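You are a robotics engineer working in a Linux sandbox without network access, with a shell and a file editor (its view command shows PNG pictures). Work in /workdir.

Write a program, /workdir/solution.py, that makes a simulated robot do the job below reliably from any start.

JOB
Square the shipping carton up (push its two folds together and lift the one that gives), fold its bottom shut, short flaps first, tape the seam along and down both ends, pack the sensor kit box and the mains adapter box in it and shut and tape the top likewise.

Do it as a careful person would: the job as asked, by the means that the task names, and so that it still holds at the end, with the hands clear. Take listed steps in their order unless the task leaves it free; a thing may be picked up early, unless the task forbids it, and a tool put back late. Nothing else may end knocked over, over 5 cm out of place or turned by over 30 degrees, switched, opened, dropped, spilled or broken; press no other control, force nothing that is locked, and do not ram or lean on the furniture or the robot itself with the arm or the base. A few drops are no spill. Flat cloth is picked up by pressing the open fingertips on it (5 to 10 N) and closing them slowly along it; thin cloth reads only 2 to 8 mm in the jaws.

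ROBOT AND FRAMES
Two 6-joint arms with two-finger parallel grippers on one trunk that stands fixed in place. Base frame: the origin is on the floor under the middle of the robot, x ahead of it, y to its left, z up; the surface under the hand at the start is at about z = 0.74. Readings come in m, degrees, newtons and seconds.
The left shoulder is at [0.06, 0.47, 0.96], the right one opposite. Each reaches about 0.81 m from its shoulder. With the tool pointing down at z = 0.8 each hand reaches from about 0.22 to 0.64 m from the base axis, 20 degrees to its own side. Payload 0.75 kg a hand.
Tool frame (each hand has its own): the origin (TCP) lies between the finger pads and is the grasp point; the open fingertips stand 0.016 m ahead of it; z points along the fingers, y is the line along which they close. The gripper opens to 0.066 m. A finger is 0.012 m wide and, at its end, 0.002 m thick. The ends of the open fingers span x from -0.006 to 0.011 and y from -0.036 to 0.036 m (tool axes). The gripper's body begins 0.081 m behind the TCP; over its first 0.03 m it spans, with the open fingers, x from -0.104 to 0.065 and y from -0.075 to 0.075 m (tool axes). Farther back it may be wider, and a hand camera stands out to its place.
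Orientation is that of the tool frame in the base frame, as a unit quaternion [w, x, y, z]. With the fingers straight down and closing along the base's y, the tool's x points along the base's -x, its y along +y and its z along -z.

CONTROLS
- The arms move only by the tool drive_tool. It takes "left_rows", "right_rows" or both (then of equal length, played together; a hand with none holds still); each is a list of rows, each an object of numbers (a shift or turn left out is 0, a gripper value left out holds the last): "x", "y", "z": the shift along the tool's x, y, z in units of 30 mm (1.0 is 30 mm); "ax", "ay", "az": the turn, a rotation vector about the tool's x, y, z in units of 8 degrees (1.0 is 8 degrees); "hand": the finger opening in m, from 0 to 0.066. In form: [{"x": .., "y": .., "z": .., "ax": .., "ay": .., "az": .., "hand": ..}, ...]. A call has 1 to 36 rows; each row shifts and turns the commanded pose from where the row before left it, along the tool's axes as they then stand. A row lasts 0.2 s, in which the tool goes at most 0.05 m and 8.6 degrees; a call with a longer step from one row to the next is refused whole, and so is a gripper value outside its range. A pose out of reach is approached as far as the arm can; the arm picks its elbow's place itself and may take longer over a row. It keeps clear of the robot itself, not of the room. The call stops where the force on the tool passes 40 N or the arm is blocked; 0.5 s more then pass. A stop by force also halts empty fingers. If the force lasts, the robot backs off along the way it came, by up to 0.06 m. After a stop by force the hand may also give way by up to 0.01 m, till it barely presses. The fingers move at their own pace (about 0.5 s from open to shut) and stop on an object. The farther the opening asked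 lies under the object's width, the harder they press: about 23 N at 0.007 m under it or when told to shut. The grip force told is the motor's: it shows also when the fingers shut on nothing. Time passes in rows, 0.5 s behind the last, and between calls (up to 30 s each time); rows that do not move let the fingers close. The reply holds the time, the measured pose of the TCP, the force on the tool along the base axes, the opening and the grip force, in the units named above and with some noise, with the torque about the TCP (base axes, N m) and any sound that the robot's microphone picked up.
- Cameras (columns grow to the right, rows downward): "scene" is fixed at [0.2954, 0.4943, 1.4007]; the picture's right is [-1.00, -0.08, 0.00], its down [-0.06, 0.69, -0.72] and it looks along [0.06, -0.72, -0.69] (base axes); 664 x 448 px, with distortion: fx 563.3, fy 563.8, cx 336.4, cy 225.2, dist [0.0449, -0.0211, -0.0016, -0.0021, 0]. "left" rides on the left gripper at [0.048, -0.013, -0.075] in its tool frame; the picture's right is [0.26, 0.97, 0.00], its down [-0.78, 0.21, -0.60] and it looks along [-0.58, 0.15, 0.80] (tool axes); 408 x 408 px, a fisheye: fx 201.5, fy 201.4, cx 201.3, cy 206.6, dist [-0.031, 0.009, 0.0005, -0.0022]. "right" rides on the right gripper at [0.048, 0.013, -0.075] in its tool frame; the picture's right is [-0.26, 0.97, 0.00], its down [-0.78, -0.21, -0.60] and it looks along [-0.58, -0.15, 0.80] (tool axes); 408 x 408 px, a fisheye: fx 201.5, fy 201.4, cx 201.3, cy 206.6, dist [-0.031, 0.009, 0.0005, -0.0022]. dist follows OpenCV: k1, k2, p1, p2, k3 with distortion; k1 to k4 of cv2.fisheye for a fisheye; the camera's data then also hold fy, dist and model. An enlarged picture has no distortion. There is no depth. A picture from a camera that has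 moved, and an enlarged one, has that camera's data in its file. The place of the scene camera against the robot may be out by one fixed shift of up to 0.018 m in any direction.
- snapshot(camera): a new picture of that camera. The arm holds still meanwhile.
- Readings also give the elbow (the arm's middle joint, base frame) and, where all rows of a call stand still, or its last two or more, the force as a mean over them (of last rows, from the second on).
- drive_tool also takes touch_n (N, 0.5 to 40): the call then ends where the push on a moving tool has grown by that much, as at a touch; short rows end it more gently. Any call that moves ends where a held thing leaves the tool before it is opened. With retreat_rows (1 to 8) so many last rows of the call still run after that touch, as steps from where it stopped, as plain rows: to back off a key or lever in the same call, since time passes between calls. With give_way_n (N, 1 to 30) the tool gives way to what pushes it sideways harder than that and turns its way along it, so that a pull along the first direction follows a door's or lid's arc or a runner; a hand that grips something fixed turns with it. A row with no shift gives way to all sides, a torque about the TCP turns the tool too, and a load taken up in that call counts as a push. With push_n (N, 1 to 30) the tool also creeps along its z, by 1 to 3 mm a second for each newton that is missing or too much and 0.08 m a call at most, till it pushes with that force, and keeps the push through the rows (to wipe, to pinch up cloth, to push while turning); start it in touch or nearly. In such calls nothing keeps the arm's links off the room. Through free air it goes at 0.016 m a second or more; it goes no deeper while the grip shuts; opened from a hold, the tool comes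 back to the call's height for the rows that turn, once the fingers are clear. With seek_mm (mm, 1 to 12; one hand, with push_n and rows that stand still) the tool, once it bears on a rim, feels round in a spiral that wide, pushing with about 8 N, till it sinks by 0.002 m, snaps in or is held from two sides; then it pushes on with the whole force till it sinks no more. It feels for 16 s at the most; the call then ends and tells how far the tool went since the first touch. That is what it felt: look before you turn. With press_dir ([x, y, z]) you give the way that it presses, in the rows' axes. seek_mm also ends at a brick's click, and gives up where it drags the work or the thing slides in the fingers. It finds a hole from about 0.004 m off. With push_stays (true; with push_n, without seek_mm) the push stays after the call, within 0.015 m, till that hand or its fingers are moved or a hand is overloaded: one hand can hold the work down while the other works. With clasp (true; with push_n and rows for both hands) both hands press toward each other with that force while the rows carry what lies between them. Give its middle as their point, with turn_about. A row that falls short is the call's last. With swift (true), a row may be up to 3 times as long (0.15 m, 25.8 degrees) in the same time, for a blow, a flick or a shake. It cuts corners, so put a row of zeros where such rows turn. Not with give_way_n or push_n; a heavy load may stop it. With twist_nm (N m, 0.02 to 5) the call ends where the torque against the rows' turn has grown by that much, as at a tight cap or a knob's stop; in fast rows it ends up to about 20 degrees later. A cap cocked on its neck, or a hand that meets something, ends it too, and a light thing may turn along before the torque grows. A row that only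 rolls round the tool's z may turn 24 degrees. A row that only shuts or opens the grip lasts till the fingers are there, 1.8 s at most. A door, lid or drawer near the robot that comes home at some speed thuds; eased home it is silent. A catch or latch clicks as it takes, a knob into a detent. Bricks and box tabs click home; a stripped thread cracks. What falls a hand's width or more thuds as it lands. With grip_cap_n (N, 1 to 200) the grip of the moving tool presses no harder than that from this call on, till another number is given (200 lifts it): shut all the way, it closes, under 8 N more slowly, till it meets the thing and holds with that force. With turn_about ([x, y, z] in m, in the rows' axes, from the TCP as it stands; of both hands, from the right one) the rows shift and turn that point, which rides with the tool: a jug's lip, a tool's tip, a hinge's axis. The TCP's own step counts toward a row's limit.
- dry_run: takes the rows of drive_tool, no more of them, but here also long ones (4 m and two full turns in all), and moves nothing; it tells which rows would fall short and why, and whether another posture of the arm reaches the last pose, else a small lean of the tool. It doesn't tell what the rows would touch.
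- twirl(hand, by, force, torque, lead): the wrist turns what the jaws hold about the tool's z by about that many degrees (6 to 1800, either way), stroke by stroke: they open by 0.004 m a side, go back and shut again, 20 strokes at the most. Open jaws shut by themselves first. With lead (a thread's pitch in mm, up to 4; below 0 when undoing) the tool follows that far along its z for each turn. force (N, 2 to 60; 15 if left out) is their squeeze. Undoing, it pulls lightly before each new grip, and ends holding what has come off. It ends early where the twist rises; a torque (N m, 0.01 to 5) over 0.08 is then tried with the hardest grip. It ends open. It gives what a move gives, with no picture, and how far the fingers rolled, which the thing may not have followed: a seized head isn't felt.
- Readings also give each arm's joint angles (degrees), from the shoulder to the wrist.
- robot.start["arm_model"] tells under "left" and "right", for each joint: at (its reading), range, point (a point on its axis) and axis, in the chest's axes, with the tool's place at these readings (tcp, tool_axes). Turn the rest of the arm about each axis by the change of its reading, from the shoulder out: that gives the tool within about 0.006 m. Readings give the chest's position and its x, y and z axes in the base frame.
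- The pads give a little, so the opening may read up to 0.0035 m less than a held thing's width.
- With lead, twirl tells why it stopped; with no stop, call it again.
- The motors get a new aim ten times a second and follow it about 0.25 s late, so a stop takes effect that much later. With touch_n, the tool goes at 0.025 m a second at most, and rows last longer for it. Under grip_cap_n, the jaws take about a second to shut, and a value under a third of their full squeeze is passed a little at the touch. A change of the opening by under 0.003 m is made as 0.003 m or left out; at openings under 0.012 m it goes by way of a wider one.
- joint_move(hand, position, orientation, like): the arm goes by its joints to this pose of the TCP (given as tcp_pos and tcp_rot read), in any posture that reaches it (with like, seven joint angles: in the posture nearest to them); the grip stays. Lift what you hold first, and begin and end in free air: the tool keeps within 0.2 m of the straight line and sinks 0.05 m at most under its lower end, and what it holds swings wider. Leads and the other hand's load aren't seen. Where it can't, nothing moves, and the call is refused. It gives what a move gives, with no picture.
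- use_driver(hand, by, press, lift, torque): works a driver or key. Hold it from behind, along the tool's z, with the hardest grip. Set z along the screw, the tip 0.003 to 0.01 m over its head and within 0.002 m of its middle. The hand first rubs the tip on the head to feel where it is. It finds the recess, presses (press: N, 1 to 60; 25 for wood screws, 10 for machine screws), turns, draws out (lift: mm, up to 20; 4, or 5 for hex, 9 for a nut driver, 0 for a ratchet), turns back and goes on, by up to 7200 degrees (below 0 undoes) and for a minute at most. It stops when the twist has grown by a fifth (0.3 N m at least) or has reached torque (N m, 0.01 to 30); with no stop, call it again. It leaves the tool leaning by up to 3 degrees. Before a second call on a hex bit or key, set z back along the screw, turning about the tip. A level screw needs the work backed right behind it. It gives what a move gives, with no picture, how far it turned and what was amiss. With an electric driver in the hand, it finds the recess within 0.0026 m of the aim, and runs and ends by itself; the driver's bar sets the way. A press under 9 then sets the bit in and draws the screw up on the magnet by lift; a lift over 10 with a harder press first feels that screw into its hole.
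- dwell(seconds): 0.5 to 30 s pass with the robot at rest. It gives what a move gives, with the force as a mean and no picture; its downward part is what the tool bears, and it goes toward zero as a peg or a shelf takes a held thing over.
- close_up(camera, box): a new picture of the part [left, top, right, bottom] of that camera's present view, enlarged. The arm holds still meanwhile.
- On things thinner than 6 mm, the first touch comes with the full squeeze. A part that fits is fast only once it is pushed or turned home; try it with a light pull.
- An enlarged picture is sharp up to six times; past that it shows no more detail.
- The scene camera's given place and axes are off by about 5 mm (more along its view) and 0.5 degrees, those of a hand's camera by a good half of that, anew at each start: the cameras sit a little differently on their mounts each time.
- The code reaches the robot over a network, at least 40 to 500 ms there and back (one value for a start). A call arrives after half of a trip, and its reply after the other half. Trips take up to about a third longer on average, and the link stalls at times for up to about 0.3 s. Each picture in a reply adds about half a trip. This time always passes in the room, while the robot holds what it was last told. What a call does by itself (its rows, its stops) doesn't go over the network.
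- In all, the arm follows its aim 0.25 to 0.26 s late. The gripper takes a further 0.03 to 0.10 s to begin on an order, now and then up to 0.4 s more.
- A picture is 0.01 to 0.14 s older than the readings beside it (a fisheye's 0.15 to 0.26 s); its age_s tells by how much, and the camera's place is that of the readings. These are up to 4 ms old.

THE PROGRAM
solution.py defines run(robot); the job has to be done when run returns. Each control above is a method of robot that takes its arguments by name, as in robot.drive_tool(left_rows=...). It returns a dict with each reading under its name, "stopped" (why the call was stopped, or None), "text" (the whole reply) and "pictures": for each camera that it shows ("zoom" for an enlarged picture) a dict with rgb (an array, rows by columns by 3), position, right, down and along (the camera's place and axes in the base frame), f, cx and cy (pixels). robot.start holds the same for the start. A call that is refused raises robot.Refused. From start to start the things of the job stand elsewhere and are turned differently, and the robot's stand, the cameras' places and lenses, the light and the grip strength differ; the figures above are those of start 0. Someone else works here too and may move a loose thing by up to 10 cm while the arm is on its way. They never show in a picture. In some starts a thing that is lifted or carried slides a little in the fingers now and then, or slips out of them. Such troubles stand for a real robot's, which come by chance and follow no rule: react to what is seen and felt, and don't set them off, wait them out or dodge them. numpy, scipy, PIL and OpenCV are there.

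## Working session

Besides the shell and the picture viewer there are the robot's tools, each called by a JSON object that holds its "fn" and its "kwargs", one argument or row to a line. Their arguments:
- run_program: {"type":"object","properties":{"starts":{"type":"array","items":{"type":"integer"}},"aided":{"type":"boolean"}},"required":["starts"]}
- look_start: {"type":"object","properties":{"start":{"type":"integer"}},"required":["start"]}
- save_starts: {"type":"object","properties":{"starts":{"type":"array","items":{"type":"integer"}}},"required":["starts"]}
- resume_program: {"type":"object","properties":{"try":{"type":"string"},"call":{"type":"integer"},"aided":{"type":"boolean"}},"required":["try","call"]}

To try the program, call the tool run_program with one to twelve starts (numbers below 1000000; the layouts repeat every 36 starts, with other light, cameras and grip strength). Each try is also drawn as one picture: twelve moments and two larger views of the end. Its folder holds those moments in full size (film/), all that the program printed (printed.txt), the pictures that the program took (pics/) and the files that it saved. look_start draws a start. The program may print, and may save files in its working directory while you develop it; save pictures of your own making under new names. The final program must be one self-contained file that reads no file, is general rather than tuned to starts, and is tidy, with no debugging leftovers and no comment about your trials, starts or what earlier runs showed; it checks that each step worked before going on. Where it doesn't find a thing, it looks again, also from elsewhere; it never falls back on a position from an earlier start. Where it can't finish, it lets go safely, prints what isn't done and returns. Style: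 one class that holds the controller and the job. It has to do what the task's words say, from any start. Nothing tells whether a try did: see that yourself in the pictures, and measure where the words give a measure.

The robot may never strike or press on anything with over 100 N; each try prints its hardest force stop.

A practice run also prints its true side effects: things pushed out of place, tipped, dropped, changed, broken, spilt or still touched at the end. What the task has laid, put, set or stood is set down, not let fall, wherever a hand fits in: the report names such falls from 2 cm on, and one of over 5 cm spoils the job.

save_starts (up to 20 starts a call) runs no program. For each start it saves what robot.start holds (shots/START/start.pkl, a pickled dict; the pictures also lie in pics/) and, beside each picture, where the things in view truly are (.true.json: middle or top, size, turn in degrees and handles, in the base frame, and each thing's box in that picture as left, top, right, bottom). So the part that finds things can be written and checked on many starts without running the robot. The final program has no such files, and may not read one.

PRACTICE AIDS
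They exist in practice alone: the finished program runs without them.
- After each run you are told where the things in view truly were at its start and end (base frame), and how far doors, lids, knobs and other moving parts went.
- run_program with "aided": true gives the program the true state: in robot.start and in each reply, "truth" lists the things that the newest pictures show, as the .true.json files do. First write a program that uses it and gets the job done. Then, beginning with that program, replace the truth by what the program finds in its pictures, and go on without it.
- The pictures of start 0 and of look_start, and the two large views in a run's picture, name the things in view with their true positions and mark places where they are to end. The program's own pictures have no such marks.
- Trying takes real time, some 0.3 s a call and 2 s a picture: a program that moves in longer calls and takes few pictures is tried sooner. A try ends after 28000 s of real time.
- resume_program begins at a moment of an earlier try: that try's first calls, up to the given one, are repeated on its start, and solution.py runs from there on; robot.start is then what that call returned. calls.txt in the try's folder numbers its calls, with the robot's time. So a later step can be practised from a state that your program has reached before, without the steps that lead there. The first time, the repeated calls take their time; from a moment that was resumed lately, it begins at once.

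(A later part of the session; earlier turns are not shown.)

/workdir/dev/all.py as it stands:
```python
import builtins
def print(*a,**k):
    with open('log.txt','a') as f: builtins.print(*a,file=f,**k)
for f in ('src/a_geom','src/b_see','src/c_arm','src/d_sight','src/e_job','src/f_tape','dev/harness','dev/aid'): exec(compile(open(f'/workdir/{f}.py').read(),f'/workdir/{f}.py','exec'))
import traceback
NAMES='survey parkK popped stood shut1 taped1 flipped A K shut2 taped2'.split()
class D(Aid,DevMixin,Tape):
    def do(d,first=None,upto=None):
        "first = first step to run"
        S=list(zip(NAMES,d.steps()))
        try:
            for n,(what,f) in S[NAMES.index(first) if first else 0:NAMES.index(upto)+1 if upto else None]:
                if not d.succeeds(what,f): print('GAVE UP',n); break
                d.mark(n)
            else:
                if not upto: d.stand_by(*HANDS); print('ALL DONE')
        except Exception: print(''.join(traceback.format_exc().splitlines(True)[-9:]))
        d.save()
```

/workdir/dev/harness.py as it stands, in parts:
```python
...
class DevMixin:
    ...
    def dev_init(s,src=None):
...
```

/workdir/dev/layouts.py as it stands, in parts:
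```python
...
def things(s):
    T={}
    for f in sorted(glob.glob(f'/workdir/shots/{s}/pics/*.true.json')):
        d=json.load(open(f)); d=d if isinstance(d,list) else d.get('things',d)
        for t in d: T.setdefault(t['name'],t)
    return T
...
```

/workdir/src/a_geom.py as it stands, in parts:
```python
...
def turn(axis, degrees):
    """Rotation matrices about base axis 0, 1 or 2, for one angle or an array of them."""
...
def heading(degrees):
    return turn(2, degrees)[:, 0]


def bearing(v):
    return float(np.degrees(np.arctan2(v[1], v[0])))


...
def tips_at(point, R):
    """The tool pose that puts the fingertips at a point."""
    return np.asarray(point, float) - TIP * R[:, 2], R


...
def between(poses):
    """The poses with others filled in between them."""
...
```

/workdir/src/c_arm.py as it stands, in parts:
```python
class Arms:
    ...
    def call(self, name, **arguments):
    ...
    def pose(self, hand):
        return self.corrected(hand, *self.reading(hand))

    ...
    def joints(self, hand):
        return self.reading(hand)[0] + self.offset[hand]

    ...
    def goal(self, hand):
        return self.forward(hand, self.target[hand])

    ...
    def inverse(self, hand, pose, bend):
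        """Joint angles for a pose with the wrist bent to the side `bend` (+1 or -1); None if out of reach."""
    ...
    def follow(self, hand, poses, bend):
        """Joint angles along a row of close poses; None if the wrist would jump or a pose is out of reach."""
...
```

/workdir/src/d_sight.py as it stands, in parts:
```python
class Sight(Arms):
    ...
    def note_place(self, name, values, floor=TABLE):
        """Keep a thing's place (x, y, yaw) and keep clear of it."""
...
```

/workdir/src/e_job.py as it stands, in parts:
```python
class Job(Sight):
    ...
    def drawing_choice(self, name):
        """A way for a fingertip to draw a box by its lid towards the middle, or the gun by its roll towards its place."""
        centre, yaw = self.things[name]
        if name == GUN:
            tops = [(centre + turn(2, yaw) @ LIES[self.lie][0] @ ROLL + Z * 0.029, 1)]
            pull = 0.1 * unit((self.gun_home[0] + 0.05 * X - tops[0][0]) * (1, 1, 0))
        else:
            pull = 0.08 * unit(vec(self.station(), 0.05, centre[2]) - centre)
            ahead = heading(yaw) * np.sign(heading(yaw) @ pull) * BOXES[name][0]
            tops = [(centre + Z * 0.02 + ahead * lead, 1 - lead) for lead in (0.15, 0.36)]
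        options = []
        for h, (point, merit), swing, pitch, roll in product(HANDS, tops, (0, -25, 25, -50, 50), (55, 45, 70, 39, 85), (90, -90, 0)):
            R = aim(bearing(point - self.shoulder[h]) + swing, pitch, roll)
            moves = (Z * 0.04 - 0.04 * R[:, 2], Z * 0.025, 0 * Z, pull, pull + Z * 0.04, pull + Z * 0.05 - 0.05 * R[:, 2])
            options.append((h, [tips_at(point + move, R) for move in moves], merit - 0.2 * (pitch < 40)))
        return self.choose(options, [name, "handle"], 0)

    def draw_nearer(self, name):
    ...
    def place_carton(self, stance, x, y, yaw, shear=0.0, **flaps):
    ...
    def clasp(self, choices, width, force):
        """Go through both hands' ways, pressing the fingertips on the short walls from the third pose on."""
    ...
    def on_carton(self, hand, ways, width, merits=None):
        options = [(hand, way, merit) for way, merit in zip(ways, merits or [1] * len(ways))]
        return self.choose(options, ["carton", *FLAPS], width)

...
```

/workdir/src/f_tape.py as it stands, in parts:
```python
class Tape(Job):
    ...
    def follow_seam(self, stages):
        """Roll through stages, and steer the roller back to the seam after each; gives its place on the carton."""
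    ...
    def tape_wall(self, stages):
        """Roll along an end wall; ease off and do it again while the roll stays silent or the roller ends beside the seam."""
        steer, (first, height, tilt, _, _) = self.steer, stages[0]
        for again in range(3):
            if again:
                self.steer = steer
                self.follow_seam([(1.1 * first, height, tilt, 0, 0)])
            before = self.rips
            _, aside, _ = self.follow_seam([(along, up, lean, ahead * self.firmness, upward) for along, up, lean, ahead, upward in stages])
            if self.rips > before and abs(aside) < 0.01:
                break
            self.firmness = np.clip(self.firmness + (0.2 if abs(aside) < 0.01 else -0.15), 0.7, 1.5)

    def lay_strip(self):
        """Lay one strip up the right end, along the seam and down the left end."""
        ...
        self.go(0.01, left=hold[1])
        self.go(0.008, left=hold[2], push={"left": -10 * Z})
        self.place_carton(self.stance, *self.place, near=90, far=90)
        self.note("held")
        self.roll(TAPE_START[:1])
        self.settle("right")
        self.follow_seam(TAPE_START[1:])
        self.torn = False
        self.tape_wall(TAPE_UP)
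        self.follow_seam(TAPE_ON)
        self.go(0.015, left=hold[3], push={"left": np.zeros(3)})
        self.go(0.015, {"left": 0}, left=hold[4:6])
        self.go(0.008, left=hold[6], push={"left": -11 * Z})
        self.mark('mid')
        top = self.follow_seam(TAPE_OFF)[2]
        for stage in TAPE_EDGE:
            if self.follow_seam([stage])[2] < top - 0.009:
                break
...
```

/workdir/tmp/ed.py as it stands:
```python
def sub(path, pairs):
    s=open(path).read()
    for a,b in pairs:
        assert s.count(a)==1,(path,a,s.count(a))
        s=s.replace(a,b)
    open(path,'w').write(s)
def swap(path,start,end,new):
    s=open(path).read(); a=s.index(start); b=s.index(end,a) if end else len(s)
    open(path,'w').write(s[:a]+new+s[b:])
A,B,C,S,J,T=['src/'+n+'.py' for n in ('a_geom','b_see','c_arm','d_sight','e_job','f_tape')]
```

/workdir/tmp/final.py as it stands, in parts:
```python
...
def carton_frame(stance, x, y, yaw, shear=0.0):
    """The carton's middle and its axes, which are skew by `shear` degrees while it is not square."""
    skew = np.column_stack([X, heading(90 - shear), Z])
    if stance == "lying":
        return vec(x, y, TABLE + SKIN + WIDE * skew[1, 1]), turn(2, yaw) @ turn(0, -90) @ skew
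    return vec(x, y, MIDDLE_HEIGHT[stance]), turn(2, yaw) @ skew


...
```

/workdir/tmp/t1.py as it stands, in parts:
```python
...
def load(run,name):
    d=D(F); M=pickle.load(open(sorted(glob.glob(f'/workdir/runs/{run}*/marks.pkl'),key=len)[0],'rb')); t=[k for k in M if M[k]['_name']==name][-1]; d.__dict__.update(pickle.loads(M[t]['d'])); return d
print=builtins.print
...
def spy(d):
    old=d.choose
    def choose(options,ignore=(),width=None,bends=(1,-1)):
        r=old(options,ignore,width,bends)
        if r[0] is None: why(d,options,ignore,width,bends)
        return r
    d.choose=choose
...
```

```bash
cd /workdir && cat > tmp/t36.py <<'E'
exec(open('/workdir/tmp/t1.py').read())
import warnings; warnings.simplefilter('ignore')
d=load('113_start12','survey')
for h in HANDS:
  print(h,d.shoulder[h],d.offset[h].round(1))
  for pitch in (50,45,42,39,35,32,26,20,15):
    out=[]
    for swing in (0,12,25):
      best=0
      for r in np.arange(0.66,0.80,0.002):
        p=d.shoulder[h]*(1,1,0)+heading(-34*SIDE[h])*r+Z*0.78
        if any(d.inverse(h,tips_at(p,aim(-34*SIDE[h]+swing,pitch,roll)),b) is not None for b in (1,-1) for roll in (90,0)): best=r
      out.append(round(best,3))
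    print(pitch,out)
d.note_place(KIT,(0.723,0.065,11)); print(d.things[KIT])
E
python tmp/t36.py; grep -n "def note_place" -A16 src/d_sight.py; grep "start 120" -A3 runs/122_start120/*.txt | head -5
```

```text
left [0.06 0.47 0.96] [-0.7 -0.3  0.1  2.5  0.8  2. ]
50 [np.float64(0.728), np.float64(0.726), np.float64(0.712)]
45 [np.float64(0.74), np.float64(0.736), np.float64(0.722)]
42 [np.float64(0.744), np.float64(0.74), np.float64(0.726)]
39 [np.float64(0.748), np.float64(0.744), np.float64(0.728)]
35 [np.float64(0.754), np.float64(0.748), np.float64(0.732)]
32 [np.float64(0.694), np.float64(0.75), np.float64(0.732)]
26 [np.float64(0.74), np.float64(0.75), np.float64(0.732)]
20 [np.float64(0.752), np.float64(0.746), np.float64(0.728)]
15 [np.float64(0.746), np.float64(0.74), np.float64(0.718)]
right [ 0.06 -0.47  0.96] [-0.1 -0.3 -0.2 -0.5  1.2  0.1]
50 [np.float64(0.728), np.float64(0.726), np.float64(0.712)]
45 [np.float64(0.74), np.float64(0.734), np.float64(0.722)]
42 [np.float64(0.744), np.float64(0.74), np.float64(0.726)]
39 [np.float64(0.748), np.float64(0.744), np.float64(0.728)]
35 [np.float64(0.754), np.float64(0.748), np.float64(0.732)]
32 [np.float64(0.696), np.float64(0.75), np.float64(0.732)]
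26 [np.float64(0.74), np.float64(0.75), np.float64(0.732)]
20 [np.float64(0.752), np.float64(0.746), np.float64(0.726)]
15 [np.float64(0.746), np.float64(0.74), np.float64(0.718)]
(array([0.723, 0.065, 0.76 ]), 11.0)
88:    def note_place(self, name, values, floor=TABLE):
89-        """Keep a thing's place (x, y, yaw) and keep clear of it."""
90-        x, y, yaw = values
91-        height = {GUN: LIES[self.lie][1], PACK: 0.007}.get(name, 0.02)
92-        centre, R = vec(x, y, floor + height), turn(2, yaw)
93-        self.things[name] = centre, wrap(yaw)
94-        if name == GUN:
95-            R = R @ LIES[self.lie][0]
96-            self.solids[GUN] = block(centre + R @ (0.157, 0.018, 0), (0.172, 0.127, 0.058), R)
97-            self.solids["handle"] = block(centre, (0.14, 0.03, 0.04), R)
98-        else:
99-            self.solids[name] = block(centre, (0.36, 0.25, 0.014) if name == PACK else BOXES[name], R)
100-
101-    def find(self, name, views=(), enough=0.48):
102-        """Find a thing in the views at hand, or else in new ones from elsewhere."""
103-        for pitches in (None, (92, 66), (80, 55)):
104-            if pitches:
```

```bash
cd /workdir && cat > tmp/e.py <<'E'
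from ed import *
sub(J,[('''for lead in (0.15, 0.36)]''','''for lead in (0.15, 0.36, 0.44)]'''),
('''(55, 45, 70, 39, 85), (90, -90, 0)):
            R = aim(bearing(point - self.shoulder[h]) + swing, pitch, roll)
            moves = (Z * 0.04 - 0.04 * R[:, 2], Z * 0.025, 0 * Z, pull, pull + Z * 0.04, pull + Z * 0.05 - 0.05 * R[:, 2])
            options.append((h, [tips_at(point + move, R) for move in moves], merit - 0.2 * (pitch < 40)))
''','''(55, 45, 70, 39, 85), (90, -90, 0)):
            R, drawn = (aim(bearing(point - self.shoulder[h]) + swing, slope, roll) for slope in (pitch, pitch + 14 * (pitch < 40)))
            way = [tips_at(point + move, R) for move in (Z * 0.045 - 0.015 * R[:, 2], Z * 0.025, 0 * Z)]
            way += [tips_at(point + pull + move, drawn) for move in (0 * Z, Z * 0.04, Z * 0.05 - 0.05 * R[:, 2])]
            options.append((h, way, merit - 0.2 * (pitch < 40)))
''')])
E
PYTHONPATH=tmp python tmp/e.py; cat > tmp/t35.py <<'E'
exec(open('/workdir/tmp/t1.py').read())
import warnings; warnings.simplefilter('ignore')
for run in ('113_start12',):
    d=load(run,'survey'); spy(d)
    for pos in ((0.672,0.113,11),(0.723,0.065,11),(0.70,0.04,60),(0.72,0.12,100),(0.73,0.13,160)):
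        d.note_place(KIT,pos); c=d.drawing_choice(KIT)
        print(pos,c[0],round(c[3],1),c[0] and (d.follow(c[0],between(c[1]),c[2])[[0,2,-1]].round().tolist(),(c[1][2][0]+TIP*c[1][2][1][:,2]).round(3)))
E
python tmp/t35.py
```

```text
(0.672, 0.113, 11) left 8.2 ([[38.0, 52.0, 59.0, -41.0, 35.0, -31.0], [38.0, 60.0, 55.0, -44.0, 32.0, -28.0], [47.0, 36.0, 83.0, -53.0, 36.0, -11.0]], array([0.656, 0.11 , 0.78 ]))
(0.723, 0.065, 11) left 1.6 ([[34.0, 56.0, 55.0, -0.0, 18.0, 90.0], [34.0, 65.0, 47.0, -0.0, 16.0, 90.0], [39.0, 39.0, 74.0, -7.0, 30.0, 100.0]], array([0.675, 0.056, 0.78 ]))
  reachable 0 of 450
(0.7, 0.04, 60) None 0 None
  reachable 0 of 450
(0.72, 0.12, 100) None 0 None
  reachable 72 of 450
    (-4, 'left', 108, 1, np.float64(3.5), {'clutter 227': -4, 'back': 4})
    (-4, 'left', 108, -1, np.float64(3.5), {'clutter 227': -4, 'back': 4})
    (-4, 'left', 114, 1, np.float64(5.1), {'clutter 227': -4, 'back': 5})
    (-4, 'left', 114, -1, np.float64(5.1), {'clutter 227': -4, 'back': 5})
(0.73, 0.13, 160) None 0 None
```

```bash
cd /workdir && cat > tmp/e.py <<'E'
from ed import *
sub(J,[('''for lead in (0.15, 0.36, 0.44)]
''','''for lead in (0.15, 0.36)]
            tops += [(centre + turn(2, yaw) @ (BOXES[name] * corner), 0.5) for corner in product((0.43, -0.43), (0.28, -0.28), [0.5])]
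''')])
E
PYTHONPATH=tmp python tmp/e.py; time python tmp/t35.py; grep -n "steer" runs/121_start41/log.txt | head -12; grep -h "steer" runs/121_start*/log.txt | head -0; sed -n '/def lay_strip/,/def cut/p' src/f_tape.py | head -0
```

```text
(0.672, 0.113, 11) left 8.2 ([[38.0, 52.0, 59.0, -41.0, 35.0, -31.0], [38.0, 60.0, 55.0, -44.0, 32.0, -28.0], [47.0, 36.0, 83.0, -53.0, 36.0, -11.0]], array([0.656, 0.11 , 0.78 ]))
(0.723, 0.065, 11) left 2.0 ([[33.0, 56.0, 51.0, 0.0, 28.0, -0.0], [33.0, 65.0, 45.0, 0.0, 25.0, -0.0], [39.0, 35.0, 85.0, -15.0, 15.0, 19.0]], array([0.674, 0.071, 0.78 ]))
  reachable 0 of 900
(0.7, 0.04, 60) None 0 None
  reachable 33 of 900
    (-22, 'left', 183, 1, np.float64(5.1), {'clutter 227': -22, 'back': 0})
    (-22, 'left', 183, -1, np.float64(1.7), {'clutter 227': -22, 'back': 0})
    (-22, 'left', 189, 1, np.float64(6.5), {'clutter 227': -22, 'back': 1})
    (-22, 'left', 189, -1, np.float64(6.5), {'clutter 227': -22, 'back': 1})
(0.72, 0.12, 100) None 0 None
(0.73, 0.13, 160) left 2.9 ([[36.0, 55.0, 54.0, -38.0, 37.0, -34.0], [35.0, 63.0, 49.0, -41.0, 34.0, -31.0], [44.0, 38.0, 81.0, -51.0, 36.0, -13.0]], array([0.68 , 0.132, 0.78 ]))
36:         steer 0 0 0.77 
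38:         steer -137 -2 11 > 1 | 0.77 
39:         steer -109 -0 12 > 1 | 0.76  rip
40:         steer -107 -2 28 > 2 | 0.81  rip
41:         steer -106 2 46 > 1 | 0.79  rip
42:         steer -103 -4 61 > 4 | 0.78 
43:         steer -117 -1 72 > 4 | 0.76 
44:         steer -98 2 72 > 3 | 0.74 
45:         steer -99 7 60 > -1 | 0.77 
46:         steer -99 7 60 > -5 | 0.72  rip
47:         steer -61 9 62 > -10 | 0.75 
49:         steer 7 4 48 > -13 | 0.78 
real	0m10.898s
user	0m10.946s
sys	0m0.070s
```

```bash
cd /workdir && cat > tmp/e.py <<'E'
from ed import *
sub(T,[('''        """Roll along an end wall; ease off and do it again while the roll stays silent or the roller ends beside the seam."""
''','''        """Roll along an end wall, and again while the roll stays silent or the roller ends beside the seam.

        Gives how much farther to the left than expected the wall was met."""
'''),
('''            _, aside, _ = self.follow_seam([(along, up, lean, ahead * self.firmness, upward) for along, up, lean, ahead, upward in stages])
''','''            met, aside, _ = self.follow_seam([(*place, ahead * self.firmness, upward) for *place, ahead, upward in stages])
'''),
('''(0.2 if abs(aside) < 0.01 else -0.15), 0.7, 1.5)
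''','''(0.2 if abs(aside) < 0.01 else -0.15), 0.7, 1.5)
        return met - first
'''),
('''        self.tape_wall(TAPE_UP)
''','''        pushed = np.clip(self.tape_wall(TAPE_UP) - 0.005, 0, 0.025)
        self.place_carton(self.stance, *self.place + pushed * self.carton[1][:, 0])
''')])
E
PYTHONPATH=tmp python tmp/e.py; sed -n '/    def place_carton/,/def carton_state/p' src/e_job.py
cat > tmp/x2.py <<'E'
def trials(d):
    d.verbose=()
    for height,cant,roll in ((0.015,25,90),(0.0,38,90),(0.015,-25,-90),(0.0,25,90)):
        start=d.place.copy(); end=start+(0,0,0)
        stages = [(0, 0.03, 0.04), (0, 0, 0.03), (0, 0, 0)] + [(share, 0, 0) for share in np.linspace(0, 1, 4)]
        stages += [(1, 0.001, 0), (1, 0.001, 0.03), (1, 0.04, 0.05)]
        frames = [(*carton_frame(d.stance, *start), up, off) for share, up, off in stages]
        ch=[d.on_carton(h,[[tips_at(p + C @ (SIDE[h] * (LONG + SKIN + off), 0, height + up), C @ turn(0, c) @ aim(90 + 90 * SIDE[h], 51, r)) for p, C, up, off in frames]],0) for h,c,r in (('left',cant,roll),('right',0,90))]
        if not all(c[0] for c in ch): print('trial no',height,cant); continue
        print('trial',height,cant,roll); d.clasp(ch,0,4.5)
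def clasp_note(d,tag):
    C=d.carton[1]
    if not hasattr(d,'_cl'): d._cl=[]
    d._cl.append(' '.join(''.join(f'{x:+.0f}' for x in (d.pose(h)[0]-d.goal(h)[0])@C*1000) for h in HANDS))
    if tag.endswith('-2'):
        print(f'   clasp[{d._n}] {d.stance[:3]} q',d.joints('left')[3:].round().astype(int),' | '.join(d._cl)); d._cl=[]
E
cat > solution.py <<'E'
exec(open('/workdir/dev/all.py').read())
exec(open('/workdir/tmp/x2.py').read())
def run(robot):
    d=D(robot); d.dev_init(); d.verbose=('steer',)
    old=d.note
    def note(tag):
        if tag.startswith('clasp'): return clasp_note(d,tag)
        old(tag)
    d.note=note
    d.do('','')
    if d.stance=='upright' and len(d.packed)==2:
        d.call('snapshot',camera='scene')
        try: trials(d)
        except Exception: print(traceback.format_exc()[-400:])
E
cat dev/aid.py | sed -n '1,4p;32,70p'; cat tmp/sum.sh; cat tmp/off.sh
```

```text
    def place_carton(self, stance, x, y, yaw, shear=0.0, **flaps):
        self.stance, self.place, self.shear = stance, vec(x, y, yaw), shear
        self.flaps.update(flaps)
        self.carton = centre, C = carton_frame(stance, x, y, yaw, shear if stance == "lying" else 0)
        if stance == "lying":
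            self.solids["carton"] = block(centre, (2 * (LONG + abs(C[:, 1] @ C[:, 0]) * WIDE), 0.25, 2 * (centre[2] - TABLE)), turn(2, yaw))
            return
        top = centre[2] + HIGH_HINGE
        self.solids["carton"] = block((x, y, (top + TABLE) / 2), (2 * (LONG + SKIN), 2 * (WIDE + SKIN), top - TABLE), C)
        for name, angle in self.flaps.items():
            hinge, axes = flap_frame(name, angle)
            size = (2 * abs(axes[:, 0] @ (LONG, WIDE, 0)), FLAP, 2 * SKIN)
            self.solids[name] = block(centre + C @ (hinge + axes[:, 1] * FLAP / 2), size, C @ axes)

    def carton_state(self, **flaps):
class Aid:
    verbose=()
    use_truth=True
    def note(s,tag):
    def true_gun(s):
        from scipy.optimize import least_squares
        s.call('snapshot',camera='scene'); g=s.T('red tape gun'); H=vec(*g['handles'][0]); p,R=s.pose('right'); G0=R@s.gun_in_hand[1]
        def res(v):
            G=rotation(v)@G0
            return np.r_[(G@(0.0933,0.0172,0)-(vec(*g['centre'])-H))/0.0005,(np.degrees(np.arccos(G[2,2]))-g['tilt'])/0.4,wrap(bearing(G[:,0])-g['yaw'])*np.hypot(*G[:2,0])/0.4,v/0.1]
        return H,rotation(least_squares(res,np.zeros(3)).x)@G0,G0
    def true_roller(s,tag=''):
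        H,G,G0=s.true_gun(); p,R=s.pose('right')
        r=H+G@ROLLER; nom=p+R@s.working_point['right']; c,y=s.tbox(); C=turn(2,s.place[2]+wrap(y-s.place[2],180))
        I=lambda v:' '.join(f'{x:.0f}' for x in v)
        print(f'[{s._n}]',tag[5:],'| true',I((r-c)@C*1000),'axle t,z',I(np.degrees(G[:,2]@C)[[0,2]]),'| read',I((nom-s.carton[0])@s.carton[1]*1000),'axle',I(np.degrees(G0[:,2]@s.carton[1])[[0,2]]),'| piv',I(np.degrees(rotvec(G0.T@G))),'F',I(vec(*s.state['right_force'])@C),'car',I((c-s.carton[0])@C*1000),round(wrap(y-s.place[2],180)),'w',round(1e3*s.opening('right'),1),s.heard[getattr(s,'_h',0):]); s._h=len(s.heard)
#!/bin/bash
for d in runs/$1_*; do echo -n "= ${d#runs/}: "; grep -E "MARK|Could not|GAVE|ALL DONE|Error" $d/log.txt | awk '{ if ($2=="MARK") {if ($3!="parkA" && $3!="survey") printf "%s ", $3; t=$6} else {sub(/Could not [^:]*: /,""); printf "[%s] ", substr($0,1,70)} } END {print t}'; done
#!/bin/bash
# off.sh RUN FIRST UPTO
rm -f /tmp/off/log.txt; cd /workdir; timeout 500 python -W ignore dev/offline.py $1 $2 ${3:-taped2} 2>&1 | tr '\n' ' '; echo; grep -v -E "true|^   (confirm|recheck)" /tmp/off/log.txt | cut -c1-150 | tail -${4:-25}
```

```bash
cd /workdir && sed -n '70,120p' dev/harness.py; cat dev/offline.py | head -60
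```

```text
        if name==PACK: return packtruth(s._truth)
        t=s._truth[TN.get(name,name)]; return vec(*(t['handles'][0] if name==GUN else t['centre'])[:2],t['yaw'])
    def err(s,name):
        try:
            c,y=s.things[name]; t=s.true_place(name); return f"{name[:6]} err {((c[:2]-t[:2])*1000).round()} {wrap(y-t[2],180 if name in BOXES else 360):.1f}"
        except KeyError: return name+' ?'
    def zoom(s,P,half=70,cam='scene'):
        sys.path.insert(0,'/workdir/dev'); import lib
        if cam!='scene' or not hasattr(s,'_scene'):
            c=s.call('snapshot',camera=cam)['pictures'][cam]
            if cam=='scene': s._scene=c
        else: c=s._scene
        H,W=c['rgb'].shape[:2]; u=lib.project(c,np.array(P))[0]; hx=half*W/H
        u=np.clip(u,[hx,half],[W-1-hx,H-1-half])
        return s.call('close_up',camera=cam,box=[int(b) for b in (u[0]-hx,u[1]-half,u[0]+hx,u[1]+half)])['pictures']['zoom']
# dry check of solution.py with a perfectly tracking stand-in: offline.py RUN MARK  |  offline.py start N
import sys,glob,pickle,os,numpy as np
from scipy.spatial.transform import Rotation
os.makedirs('/tmp/off',exist_ok=True); os.chdir('/tmp/off')
G={'__name__':'sol'}; exec(open('/workdir/solution.py').read(),G)
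Arms=G.get('Arms') or G['Packer']; HANDS=G['HANDS']
S0=pickle.load(open('/workdir/shots/0/start.pkl','rb'))
class Fake:
    Refused=RuntimeError
    def __init__(s):
        s.start=S0; s.a=Arms.__new__(Arms); s.a.offset={h:np.zeros(6) for h in HANDS}; s.a.shoulder={h:np.array([0.06,0.47*G['SIDE'][h],0.96]) for h in HANDS}
        if sys.argv[1]=='start':
            sys.path.insert(0,'/workdir/dev'); import layouts
            st=pickle.load(open(f'/workdir/shots/{sys.argv[2]}/start.pkl','rb')); s.t=0; s.truth=list(layouts.things(int(sys.argv[2])).values())
            s.q={h:np.array(st[h+'_joint angles'])[[0,1,3,4,5,6]] for h in HANDS}; s.cmd={h:s.a.forward(h,s.q[h]) for h in HANDS}; s.w={h:0.066 for h in HANDS}
        else:
            M=pickle.load(open(glob.glob(f'/workdir/runs/{sys.argv[1]}*/marks.pkl')[0],'rb')); s.t=[k for k in M if M[k]['_name']==sys.argv[2].split(':')[0]][-1]
            d=pickle.loads(M[s.t]['d']); s.q={h:d['target'][h]-d['offset'][h] for h in HANDS}; s.cmd=dict(d['command']); s.truth=list(d['_truth'].values()); s.w=d.get('_w',{h:0.0 for h in HANDS})
        s.start=s.reply()
    def reply(s):
        r={'time_s':s.t,'stopped':None,'text':'','truth':s.truth,'pictures':{**S0['pictures'],'zoom':S0['pictures']['scene']}}
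        for h in HANDS:
            p,R=s.cmd[h]; x,y,z,w=Rotation.from_matrix(R).as_quat()
            r.update({h+'_tcp_pos':list(p),h+'_tcp_rot':[w,x,y,z],h+'_force':[0,0,0],h+'_wrist_torque':[0,0,0],h+'_grip_width':s.w[h],h+'_gripper_force':0,h+'_joint angles':list(np.insert(s.q[h],2,0))})
        return r
    def drive_tool(s,**k):
        for h in HANDS:
            for row in k.get(h+'_rows',[]):
                p,R=s.cmd[h]; g=lambda *n:np.array([row.get(i,0) for i in n])
                assert np.linalg.norm(g('x','y','z'))*0.03<=0.05 and np.linalg.norm(g('ax','ay','az'))*8<=8.6
                s.cmd[h]=p+R@g('x','y','z')*0.03,R@Rotation.from_rotvec(np.radians(g('ax','ay','az')*8)).as_matrix(); s.w[h]=row.get('hand',s.w[h])
                o=[q for b in(1,-1) if (q:=s.a.inverse(h,s.cmd[h],b)) is not None]
                if o: s.q[h]=min(o,key=lambda q:np.abs(q-s.q[h]).sum())
        s.t+=0.5+0.2*max(len(k.get(h+'_rows',[])) for h in HANDS); return s.reply()
    def __getattr__(s,n): return lambda **k:s.reply()
G['OFFLINE']=True
if 'D' in G and len(sys.argv)>3:
    D=G['D']; F=Fake(); d=D(F); d.dev_init(sys.argv[1])
    d.recheck=lambda n,v,e=0:0; d.find=lambda n,v=():None; d.see_gun_in_hand=lambda:True; d.is_taped=lambda:True; d.handle_error=lambda:np.zeros(3); d.is_bottom_up=lambda:d.stance=='inverted'; d.fit_carton=lambda v,s,g,sp,sh=3:(np.array(g,float),1); d.mark=lambda n:print('mark',n,round(F.t))
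    d.yielding=lambda h,q,f:0; d.look=lambda h:None; d.seen=lambda *a:None; d.note=lambda t:None; d.save=lambda:None
    def grip(**k):
        for h,w in k.items():
            near=min((n for n in d.things if n!=G['PACK']),key=lambda n:np.linalg.norm(d.things[n][0]-d.tips(h)))
            F.w[h]=w if w>0.04 else 0.0215 if near==G['GUN'] else G['BOXES'][near][1]
        d.state=F.reply()
    play=d.play
    def spied(paths,*a,**k):
        n=len(next(iter(paths.values()))); q={h:np.array(paths.get(h,[d.target[h]]*n)) for h in HANDS}
        (A,ra),(B,rb)=(d.spheres(h,q[h]) for h in HANDS); g=(np.linalg.norm(A[:,:,None]-B[:,None],axis=-1)-ra[:,None]-rb); i=np.unravel_index(g.argmin(),g.shape)
        if g.min()<0.012: import inspect; print('NEAR',round(g.min()*1000),i[1:],[f.function for f in inspect.stack()[1:6] if f.function not in('go','succeeds','do')],'\n')
        play(paths,*a,**k); d.heard+=' rip'*bool(d.push['right']@d.push['right']>20)
    d.play=spied
    d.grip=grip; d.do(sys.argv[2].split(':')[-1],sys.argv[3]); sys.exit()
G['run'](Fake())
```

```bash
cd /workdir && tmp/off.sh 121_start44 near:shut2 taped2 8; tmp/off.sh 121_start45 survey:parkK taped1 6; cat src/*.py > hist/before124.py
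```

```text
mark shut2 898 mark carried 931 NEAR -15 (np.int64(12), np.int64(17)) ['roll', 'follow_seam', 'lay_strip', 'tape']   NEAR -11 (np.int64(12), np.int64(17)) ['lay_strip', 'tape']   NEAR 2 (np.int64(12), np.int64(4)) ['lay_strip', 'tape']   mark mid 1009 NEAR -4 (np.int64(12), np.int64(17)) ['roll', 'follow_seam', 'lay_strip', 'tape']   NEAR -17 (np.int64(12), np.int64(17)) ['roll', 'follow_seam', 'lay_strip', 'tape']   NEAR -17 (np.int64(12), np.int64(17)) ['roll', 'follow_seam', 'lay_strip', 'tape']   NEAR -5 (np.int64(12), np.int64(17)) ['roll', 'follow_seam', 'lay_strip', 'tape']   NEAR 1 (np.int64(8), np.int64(17)) ['roll', 'follow_seam', 'lay_strip', 'tape']   NEAR -1 (np.int64(8), np.int64(17)) ['roll', 'follow_seam', 'tape_wall', 'lay_strip']   NEAR -1 (np.int64(8), np.int64(17)) ['roll', 'follow_seam', 'tape_wall', 'lay_strip']   NEAR -2 (np.int64(8), np.int64(17)) ['roll', 'follow_seam', 'tape_wall', 'lay_strip']   mark laid 1025 NEAR -3 (np.int64(8), np.int64(17)) ['roll', 'cut', 'tape']   NEAR -9 (np.int64(8), np.int64(17)) ['roll', 'cut', 'tape']   NEAR -11 (np.int64(8), np.int64(17)) ['roll', 'cut', 'tape']   NEAR -11 (np.int64(8), np.int64(17)) ['roll', 'cut', 'tape']   NEAR -10 (np.int64(8), np.int64(17)) ['roll', 'cut', 'tape']   NEAR -5 (np.int64(8), np.int64(17)) ['roll', 'cut', 'tape']   NEAR -17 (np.int64(12), np.int64(17)) ['roll', 'cut', 'tape']   mark taped2 1078 
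restored 121_start44 near 859.6 859.6 0.0
   let up far 61 -4
   station [  0.39   -0.155 127.   ] 6
mark parkA 68 mark parkA 118 mark parkK 118 mark lined 143 mark popped 196 mark stood 239 mark short 265 mark shut1 326 mark carried 349 NEAR -1 (np.int64(12), np.int64(17)) ['roll', 'follow_seam', 'lay_strip', 'tape']   NEAR 1 (np.int64(12), np.int64(17)) ['lay_strip', 'tape']   mark mid 422 NEAR -3 (np.int64(12), np.int64(17)) ['roll', 'follow_seam', 'lay_strip', 'tape']   NEAR -16 (np.int64(12), np.int64(17)) ['roll', 'follow_seam', 'lay_strip', 'tape']   NEAR -16 (np.int64(12), np.int64(17)) ['roll', 'follow_seam', 'lay_strip', 'tape']   NEAR -4 (np.int64(12), np.int64(17)) ['roll', 'follow_seam', 'lay_strip', 'tape']   NEAR 1 (np.int64(8), np.int64(17)) ['roll', 'follow_seam', 'lay_strip', 'tape']   NEAR 0 (np.int64(8), np.int64(17)) ['roll', 'follow_seam', 'tape_wall', 'lay_strip']   NEAR -1 (np.int64(8), np.int64(17)) ['roll', 'follow_seam', 'tape_wall', 'lay_strip']   NEAR -2 (np.int64(8), np.int64(17)) ['roll', 'follow_seam', 'tape_wall', 'lay_strip']   mark laid 438 NEAR -2 (np.int64(8), np.int64(17)) ['roll', 'cut', 'tape']   NEAR -9 (np.int64(8), np.int64(17)) ['roll', 'cut', 'tape']   NEAR -10 (np.int64(8), np.int64(17)) ['roll', 'cut', 'tape']   NEAR -10 (np.int64(8), np.int64(17)) ['roll', 'cut', 'tape']   NEAR -10 (np.int64(8), np.int64(17)) ['roll', 'cut', 'tape']   NEAR -4 (np.int64(8), np.int64(17)) ['roll', 'cut', 'tape']   NEAR -16 (np.int64(12), np.int64(17)) ['roll', 'cut', 'tape']   mark taped1 487 
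restored 121_start45 survey 38.5 38.5 0.0
   goal [ 0.365 -0.06   0.747] -90
   let up far 60 -4
   let up near 59 -3
   station [  0.39   -0.155 127.   ] 6
```

{"fn": "run_program", "kwargs": {
  "starts": [44,124,161,162,166,167,168,169,170,172,174,175]
}}

```text
start 44: the program ran to its end; ended at 1154 s after 644 calls; force stops 1, the hardest at 44 N; side effects: pk carton back top is still touched; picture: runs/124_start44/film.png
truly, at the start (base frame, m): shipping carton middle [0.301, -0.06, 0.742], turned -86.0 degrees; sensor kit box middle [0.557, 0.033, 0.76], turned 124.0 degrees; shipping carton inside top [0.256, -0.063, 0.818], turned -86.0 degrees; mains adapter box middle [0.351, 0.135, 0.76], turned 126.0 degrees; blue patch plug middle [0.422, 0.248, 0.746], turned -90.0 degrees; shipping carton back wall middle [0.31, -0.21, 0.751], turned to 178.0 degrees (shut 90.0, open 0.0); shipping carton left wall middle [0.299, -0.03, 0.748], turned to 2.0 degrees (shut 90.0, open 0.0); shipping carton back top flap middle [0.399, -0.204, 0.751], turned to 0.0 degrees (shut 90.0, open 0.0); shipping carton front top flap middle [0.389, -0.055, 0.742], turned to 0.0 degrees (shut 90.0, open 0.0); blue patch lead middle [0.313, 0.272, 0.743]; blue patch plug middle [0.422, 0.296, 0.746], turned -90.0 degrees; shipping carton left top flap middle [0.384, -0.025, 0.748], turned to 0.0 degrees (shut 90.0, open 0.0); shipping carton back bottom flap middle [0.222, -0.216, 0.751], turned to 0.0 degrees (shut 90.0, open 0.0); shipping carton front bottom flap middle [0.212, -0.066, 0.742], turned to 0.0 degrees (shut 90.0, open 0.0); shipping carton left bottom flap middle [0.214, -0.036, 0.748], turned to 0.0 degrees (shut 90.0, open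 0.0); black patch plug middle [0.422, 0.352, 0.746], turned -90.0 degrees
truly, at the end (base frame, m): shipping carton middle [0.47, -0.097, 0.792], turned -79.0 degrees; shipping carton left top flap middle [0.383, -0.046, 0.83], turned to 103.4 degrees (shut 90.0, open 0.0); shipping carton left wall middle [0.374, -0.01, 0.792], turned to 87.5 degrees (shut 90.0, open 0.0); shipping carton back top flap middle [0.358, -0.126, 0.843], turned to 89.9 degrees (shut 90.0, open 0.0); shipping carton right wall middle [0.416, -0.22, 0.792], turned to 87.5 degrees (shut 90.0, open 0.0); shipping carton back wall middle [0.32, -0.133, 0.792], turned to 92.5 degrees (shut 90.0, open 0.0); shipping carton right top flap middle [0.407, -0.183, 0.839], turned to 89.9 degrees (shut 90.0, open 0.0); shipping carton front top flap middle [0.432, -0.104, 0.843], turned to 90.2 degrees (shut 90.0, open 0.0); red tape gun middle [0.455, -0.441, 0.769], turned 9.0 degrees; carton leaflet middle [0.756, -0.137, 0.873], turned -88.0 degrees; blue patch plug middle [0.422, 0.248, 0.746], turned -90.0 degrees; blue patch lead middle [0.313, 0.272, 0.743]; blue patch plug middle [0.422, 0.296, 0.746], turned -90.0 degrees; black patch plug middle [0.422, 0.352, 0.746], turned -90.0 degrees; black patch lead middle [0.313, 0.376, 0.743]
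truly, parts that move: shipping carton back wall turns from 90 (shut) to 0 (open) degrees: 178 at the start, 54.4 to 178 on the way, 92.5 at the end; shipping carton left wall turns from 90 (shut) to 0 (open) degrees: 2 at the start, 2 to 125.6 on the way, 87.5 at the end; shipping carton back top flap turns from 90 (shut) to 0 (open) degrees: 0 at the start, -62.5 to 90.8 on the way, 89.9 at the end; shipping carton front top flap turns from 90 (shut) to 0 (open) degrees: 0 at the start, -66.6 to 90.3 on the way, 90.2 at the end; shipping carton left top flap turns from 90 (shut) to 0 (open) degrees: 0 at the start, 0 to 172 on the way, 103.4 at the end; shipping carton back bottom flap turns from 90 (shut) to 0 (open) degrees: 0 at the start, -1.5 to 90.4 on the way, 90 at the end; shipping carton front bottom flap turns from 90 (shut) to 0 (open) degrees: 0 at the start, -1.5 to 90.4 on the way, 90 at the end; shipping carton left bottom flap turns from 90 (shut) to 0 (open) degrees: 0 at the start, 0 to 172 on the way, 89.7 at the end

start 124: the program ran to its end; ended at 1188 s after 649 calls; force stops 0; side effects: none; picture: runs/124_start124/film.png
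truly, at the start (base frame, m): sensor kit box middle [0.533, 0.071, 0.76], turned 166.0 degrees; shipping carton inside top [0.318, -0.033, 0.818], turned -108.0 degrees; mains adapter box middle [0.556, 0.17, 0.76], turned -99.0 degrees; shipping carton back wall middle [0.314, -0.189, 0.751], turned to 178.0 degrees (shut 90.0, open 0.0); shipping carton left wall middle [0.37, -0.018, 0.748], turned to 2.0 degrees (shut 90.0, open 0.0); shipping carton back top flap middle [0.398, -0.217, 0.751], turned to 0.0 degrees (shut 90.0, open 0.0); shipping carton back bottom flap middle [0.23, -0.162, 0.751], turned to 0.0 degrees (shut 90.0, open 0.0); shipping carton front top flap middle [0.445, -0.074, 0.742], turned to 0.0 degrees (shut 90.0, open 0.0); shipping carton front bottom flap middle [0.276, -0.019, 0.742], turned to 0.0 degrees (shut 90.0, open 0.0); shipping carton right wall middle [0.305, -0.218, 0.744], turned to 2.0 degrees (shut 90.0, open 0.0); shipping carton left top flap middle [0.451, -0.045, 0.748], turned to 0.0 degrees (shut 90.0, open 0.0); shipping carton left bottom flap middle [0.289, 0.008, 0.748], turned to 0.0 degrees (shut 90.0, open 0.0); shipping carton right top flap middle [0.385, -0.244, 0.744], turned to -0.0 degrees (shut 90.0, open 0.0); shipping carton right bottom flap middle [0.224, -0.192, 0.744], turned to -0.0 degrees (shut 90.0, open 0.0); red tape gun middle [0.407, -0.387, 0.769], turned 7.0 degrees; blue patch plug middle [0.372, 0.248, 0.746], turned -90.0 degrees
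truly, at the end (base frame, m): shipping carton middle [0.42, -0.092, 0.792], turned -55.0 degrees; shipping carton left wall middle [0.298, -0.052, 0.792], turned to 87.5 degrees (shut 90.0, open 0.0); shipping carton right wall middle [0.421, -0.226, 0.792], turned to 87.5 degrees (shut 90.0, open 0.0); shipping carton left top flap middle [0.32, -0.081, 0.83], turned to 104.6 degrees (shut 90.0, open 0.0); shipping carton right top flap middle [0.398, -0.196, 0.839], turned to 89.9 degrees (shut 90.0, open 0.0); red tape gun middle [0.417, -0.381, 0.769], turned 3.0 degrees; shipping carton front top flap middle [0.389, -0.114, 0.843], turned to 90.2 degrees (shut 90.0, open 0.0); shipping carton back top flap middle [0.33, -0.164, 0.843], turned to 89.9 degrees (shut 90.0, open 0.0); shipping carton back wall middle [0.298, -0.186, 0.792], turned to 92.5 degrees (shut 90.0, open 0.0); blue patch plug middle [0.372, 0.248, 0.746], turned -90.0 degrees; carton leaflet middle [0.729, -0.14, 0.873], turned -90.0 degrees; blue patch lead middle [0.263, 0.272, 0.743]; blue patch plug middle [0.372, 0.296, 0.746], turned -90.0 degrees; black patch plug middle [0.372, 0.352, 0.746], turned -90.0 degrees; black patch lead middle [0.263, 0.376, 0.743]; black patch plug middle [0.372, 0.4, 0.746], turned -90.0 degrees
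truly, parts that move: shipping carton back wall turns from 90 (shut) to 0 (open) degrees: 178 at the start, 50.9 to 178 on the way, 92.5 at the end; shipping carton left wall turns from 90 (shut) to 0 (open) degrees: 2 at the start, 2 to 129.1 on the way, 87.5 at the end; shipping carton back top flap turns from 90 (shut) to 0 (open) degrees: 0 at the start, -66.5 to 90.8 on the way, 89.9 at the end; shipping carton back bottom flap turns from 90 (shut) to 0 (open) degrees: 0 at the start, -1.5 to 90.4 on the way, 90 at the end; shipping carton front top flap turns from 90 (shut) to 0 (open) degrees: 0 at the start, -70.3 to 90.4 on the way, 90.2 at the end; shipping carton front bottom flap turns from 90 (shut) to 0 (open) degrees: 0 at the start, -1.5 to 90.4 on the way, 90 at the end; shipping carton right wall turns from 90 (shut) to 0 (open) degrees: 2 at the start, 2 to 129.1 on the way, 87.5 at the end; shipping carton left top flap turns from 90 (shut) to 0 (open) degrees: 0 at the start, 0 to 172 on the way, 104.6 at the end

start 161: the program ran to its end; ended at 1132 s after 623 calls; force stops 0; side effects: none; picture: runs/124_start161/film.png
truly, at the start (base frame, m): sensor kit box middle [0.572, 0.004, 0.76], turned -118.0 degrees; shipping carton inside top [0.384, -0.216, 0.818], turned -80.0 degrees; mains adapter box middle [0.315, 0.05, 0.76], turned 147.0 degrees; shipping carton left bottom flap middle [0.339, -0.194, 0.748], turned to 0.0 degrees (shut 90.0, open 0.0); shipping carton front bottom flap middle [0.341, -0.224, 0.742], turned to 0.0 degrees (shut 90.0, open 0.0); shipping carton left wall middle [0.423, -0.178, 0.748], turned to 2.0 degrees (shut 90.0, open 0.0); shipping carton back bottom flap middle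 [0.368, -0.372, 0.751], turned to 0.0 degrees (shut 90.0, open 0.0); shipping carton back wall middle [0.455, -0.356, 0.751], turned to 178.0 degrees (shut 90.0, open 0.0); burnt power module middle [0.341, 0.79, 0.749], turned -84.0 degrees; shipping carton left top flap middle [0.506, -0.163, 0.748], turned to 0.0 degrees (shut 90.0, open 0.0); shipping carton right bottom flap middle [0.377, -0.4, 0.744], turned to -0.0 degrees (shut 90.0, open 0.0); shipping carton front top flap middle [0.515, -0.192, 0.742], turned to 0.0 degrees (shut 90.0, open 0.0); shipping carton right wall middle [0.46, -0.385, 0.744], turned to 2.0 degrees (shut 90.0, open 0.0); shipping carton back top flap middle [0.542, -0.34, 0.751], turned to 0.0 degrees (shut 90.0, open 0.0); long thumb nut middle [0.34, 0.906, 0.797], turned -90.0 degrees; green patch plug middle [0.422, 0.404, 0.746], turned -90.0 degrees
truly, at the end (base frame, m): shipping carton left wall middle [0.332, -0.068, 0.792], turned to 87.5 degrees (shut 90.0, open 0.0); shipping carton right wall middle [0.449, -0.247, 0.792], turned to 87.5 degrees (shut 90.0, open 0.0); shipping carton left top flap middle [0.354, -0.098, 0.83], turned to 104.6 degrees (shut 90.0, open 0.0); shipping carton right top flap middle [0.427, -0.215, 0.839], turned to 89.9 degrees (shut 90.0, open 0.0); shipping carton front top flap middle [0.421, -0.133, 0.843], turned to 90.2 degrees (shut 90.0, open 0.0); shipping carton back top flap middle [0.36, -0.181, 0.843], turned to 89.9 degrees (shut 90.0, open 0.0); shipping carton back wall middle [0.328, -0.202, 0.792], turned to 92.5 degrees (shut 90.0, open 0.0); blue patch lead middle [0.313, 0.172, 0.743]; blue patch plug middle [0.422, 0.148, 0.746], turned -90.0 degrees; blue patch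 plug middle [0.422, 0.196, 0.746], turned -90.0 degrees; carton leaflet middle [0.771, -0.223, 0.873], turned -91.0 degrees; black patch plug middle [0.422, 0.252, 0.746], turned -90.0 degrees; black patch lead middle [0.313, 0.276, 0.743]; red tape gun middle [0.453, -0.597, 0.769], turned -16.0 degrees; black patch plug middle [0.422, 0.3, 0.746], turned -90.0 degrees; green patch plug middle [0.422, 0.356, 0.746], turned -90.0 degrees
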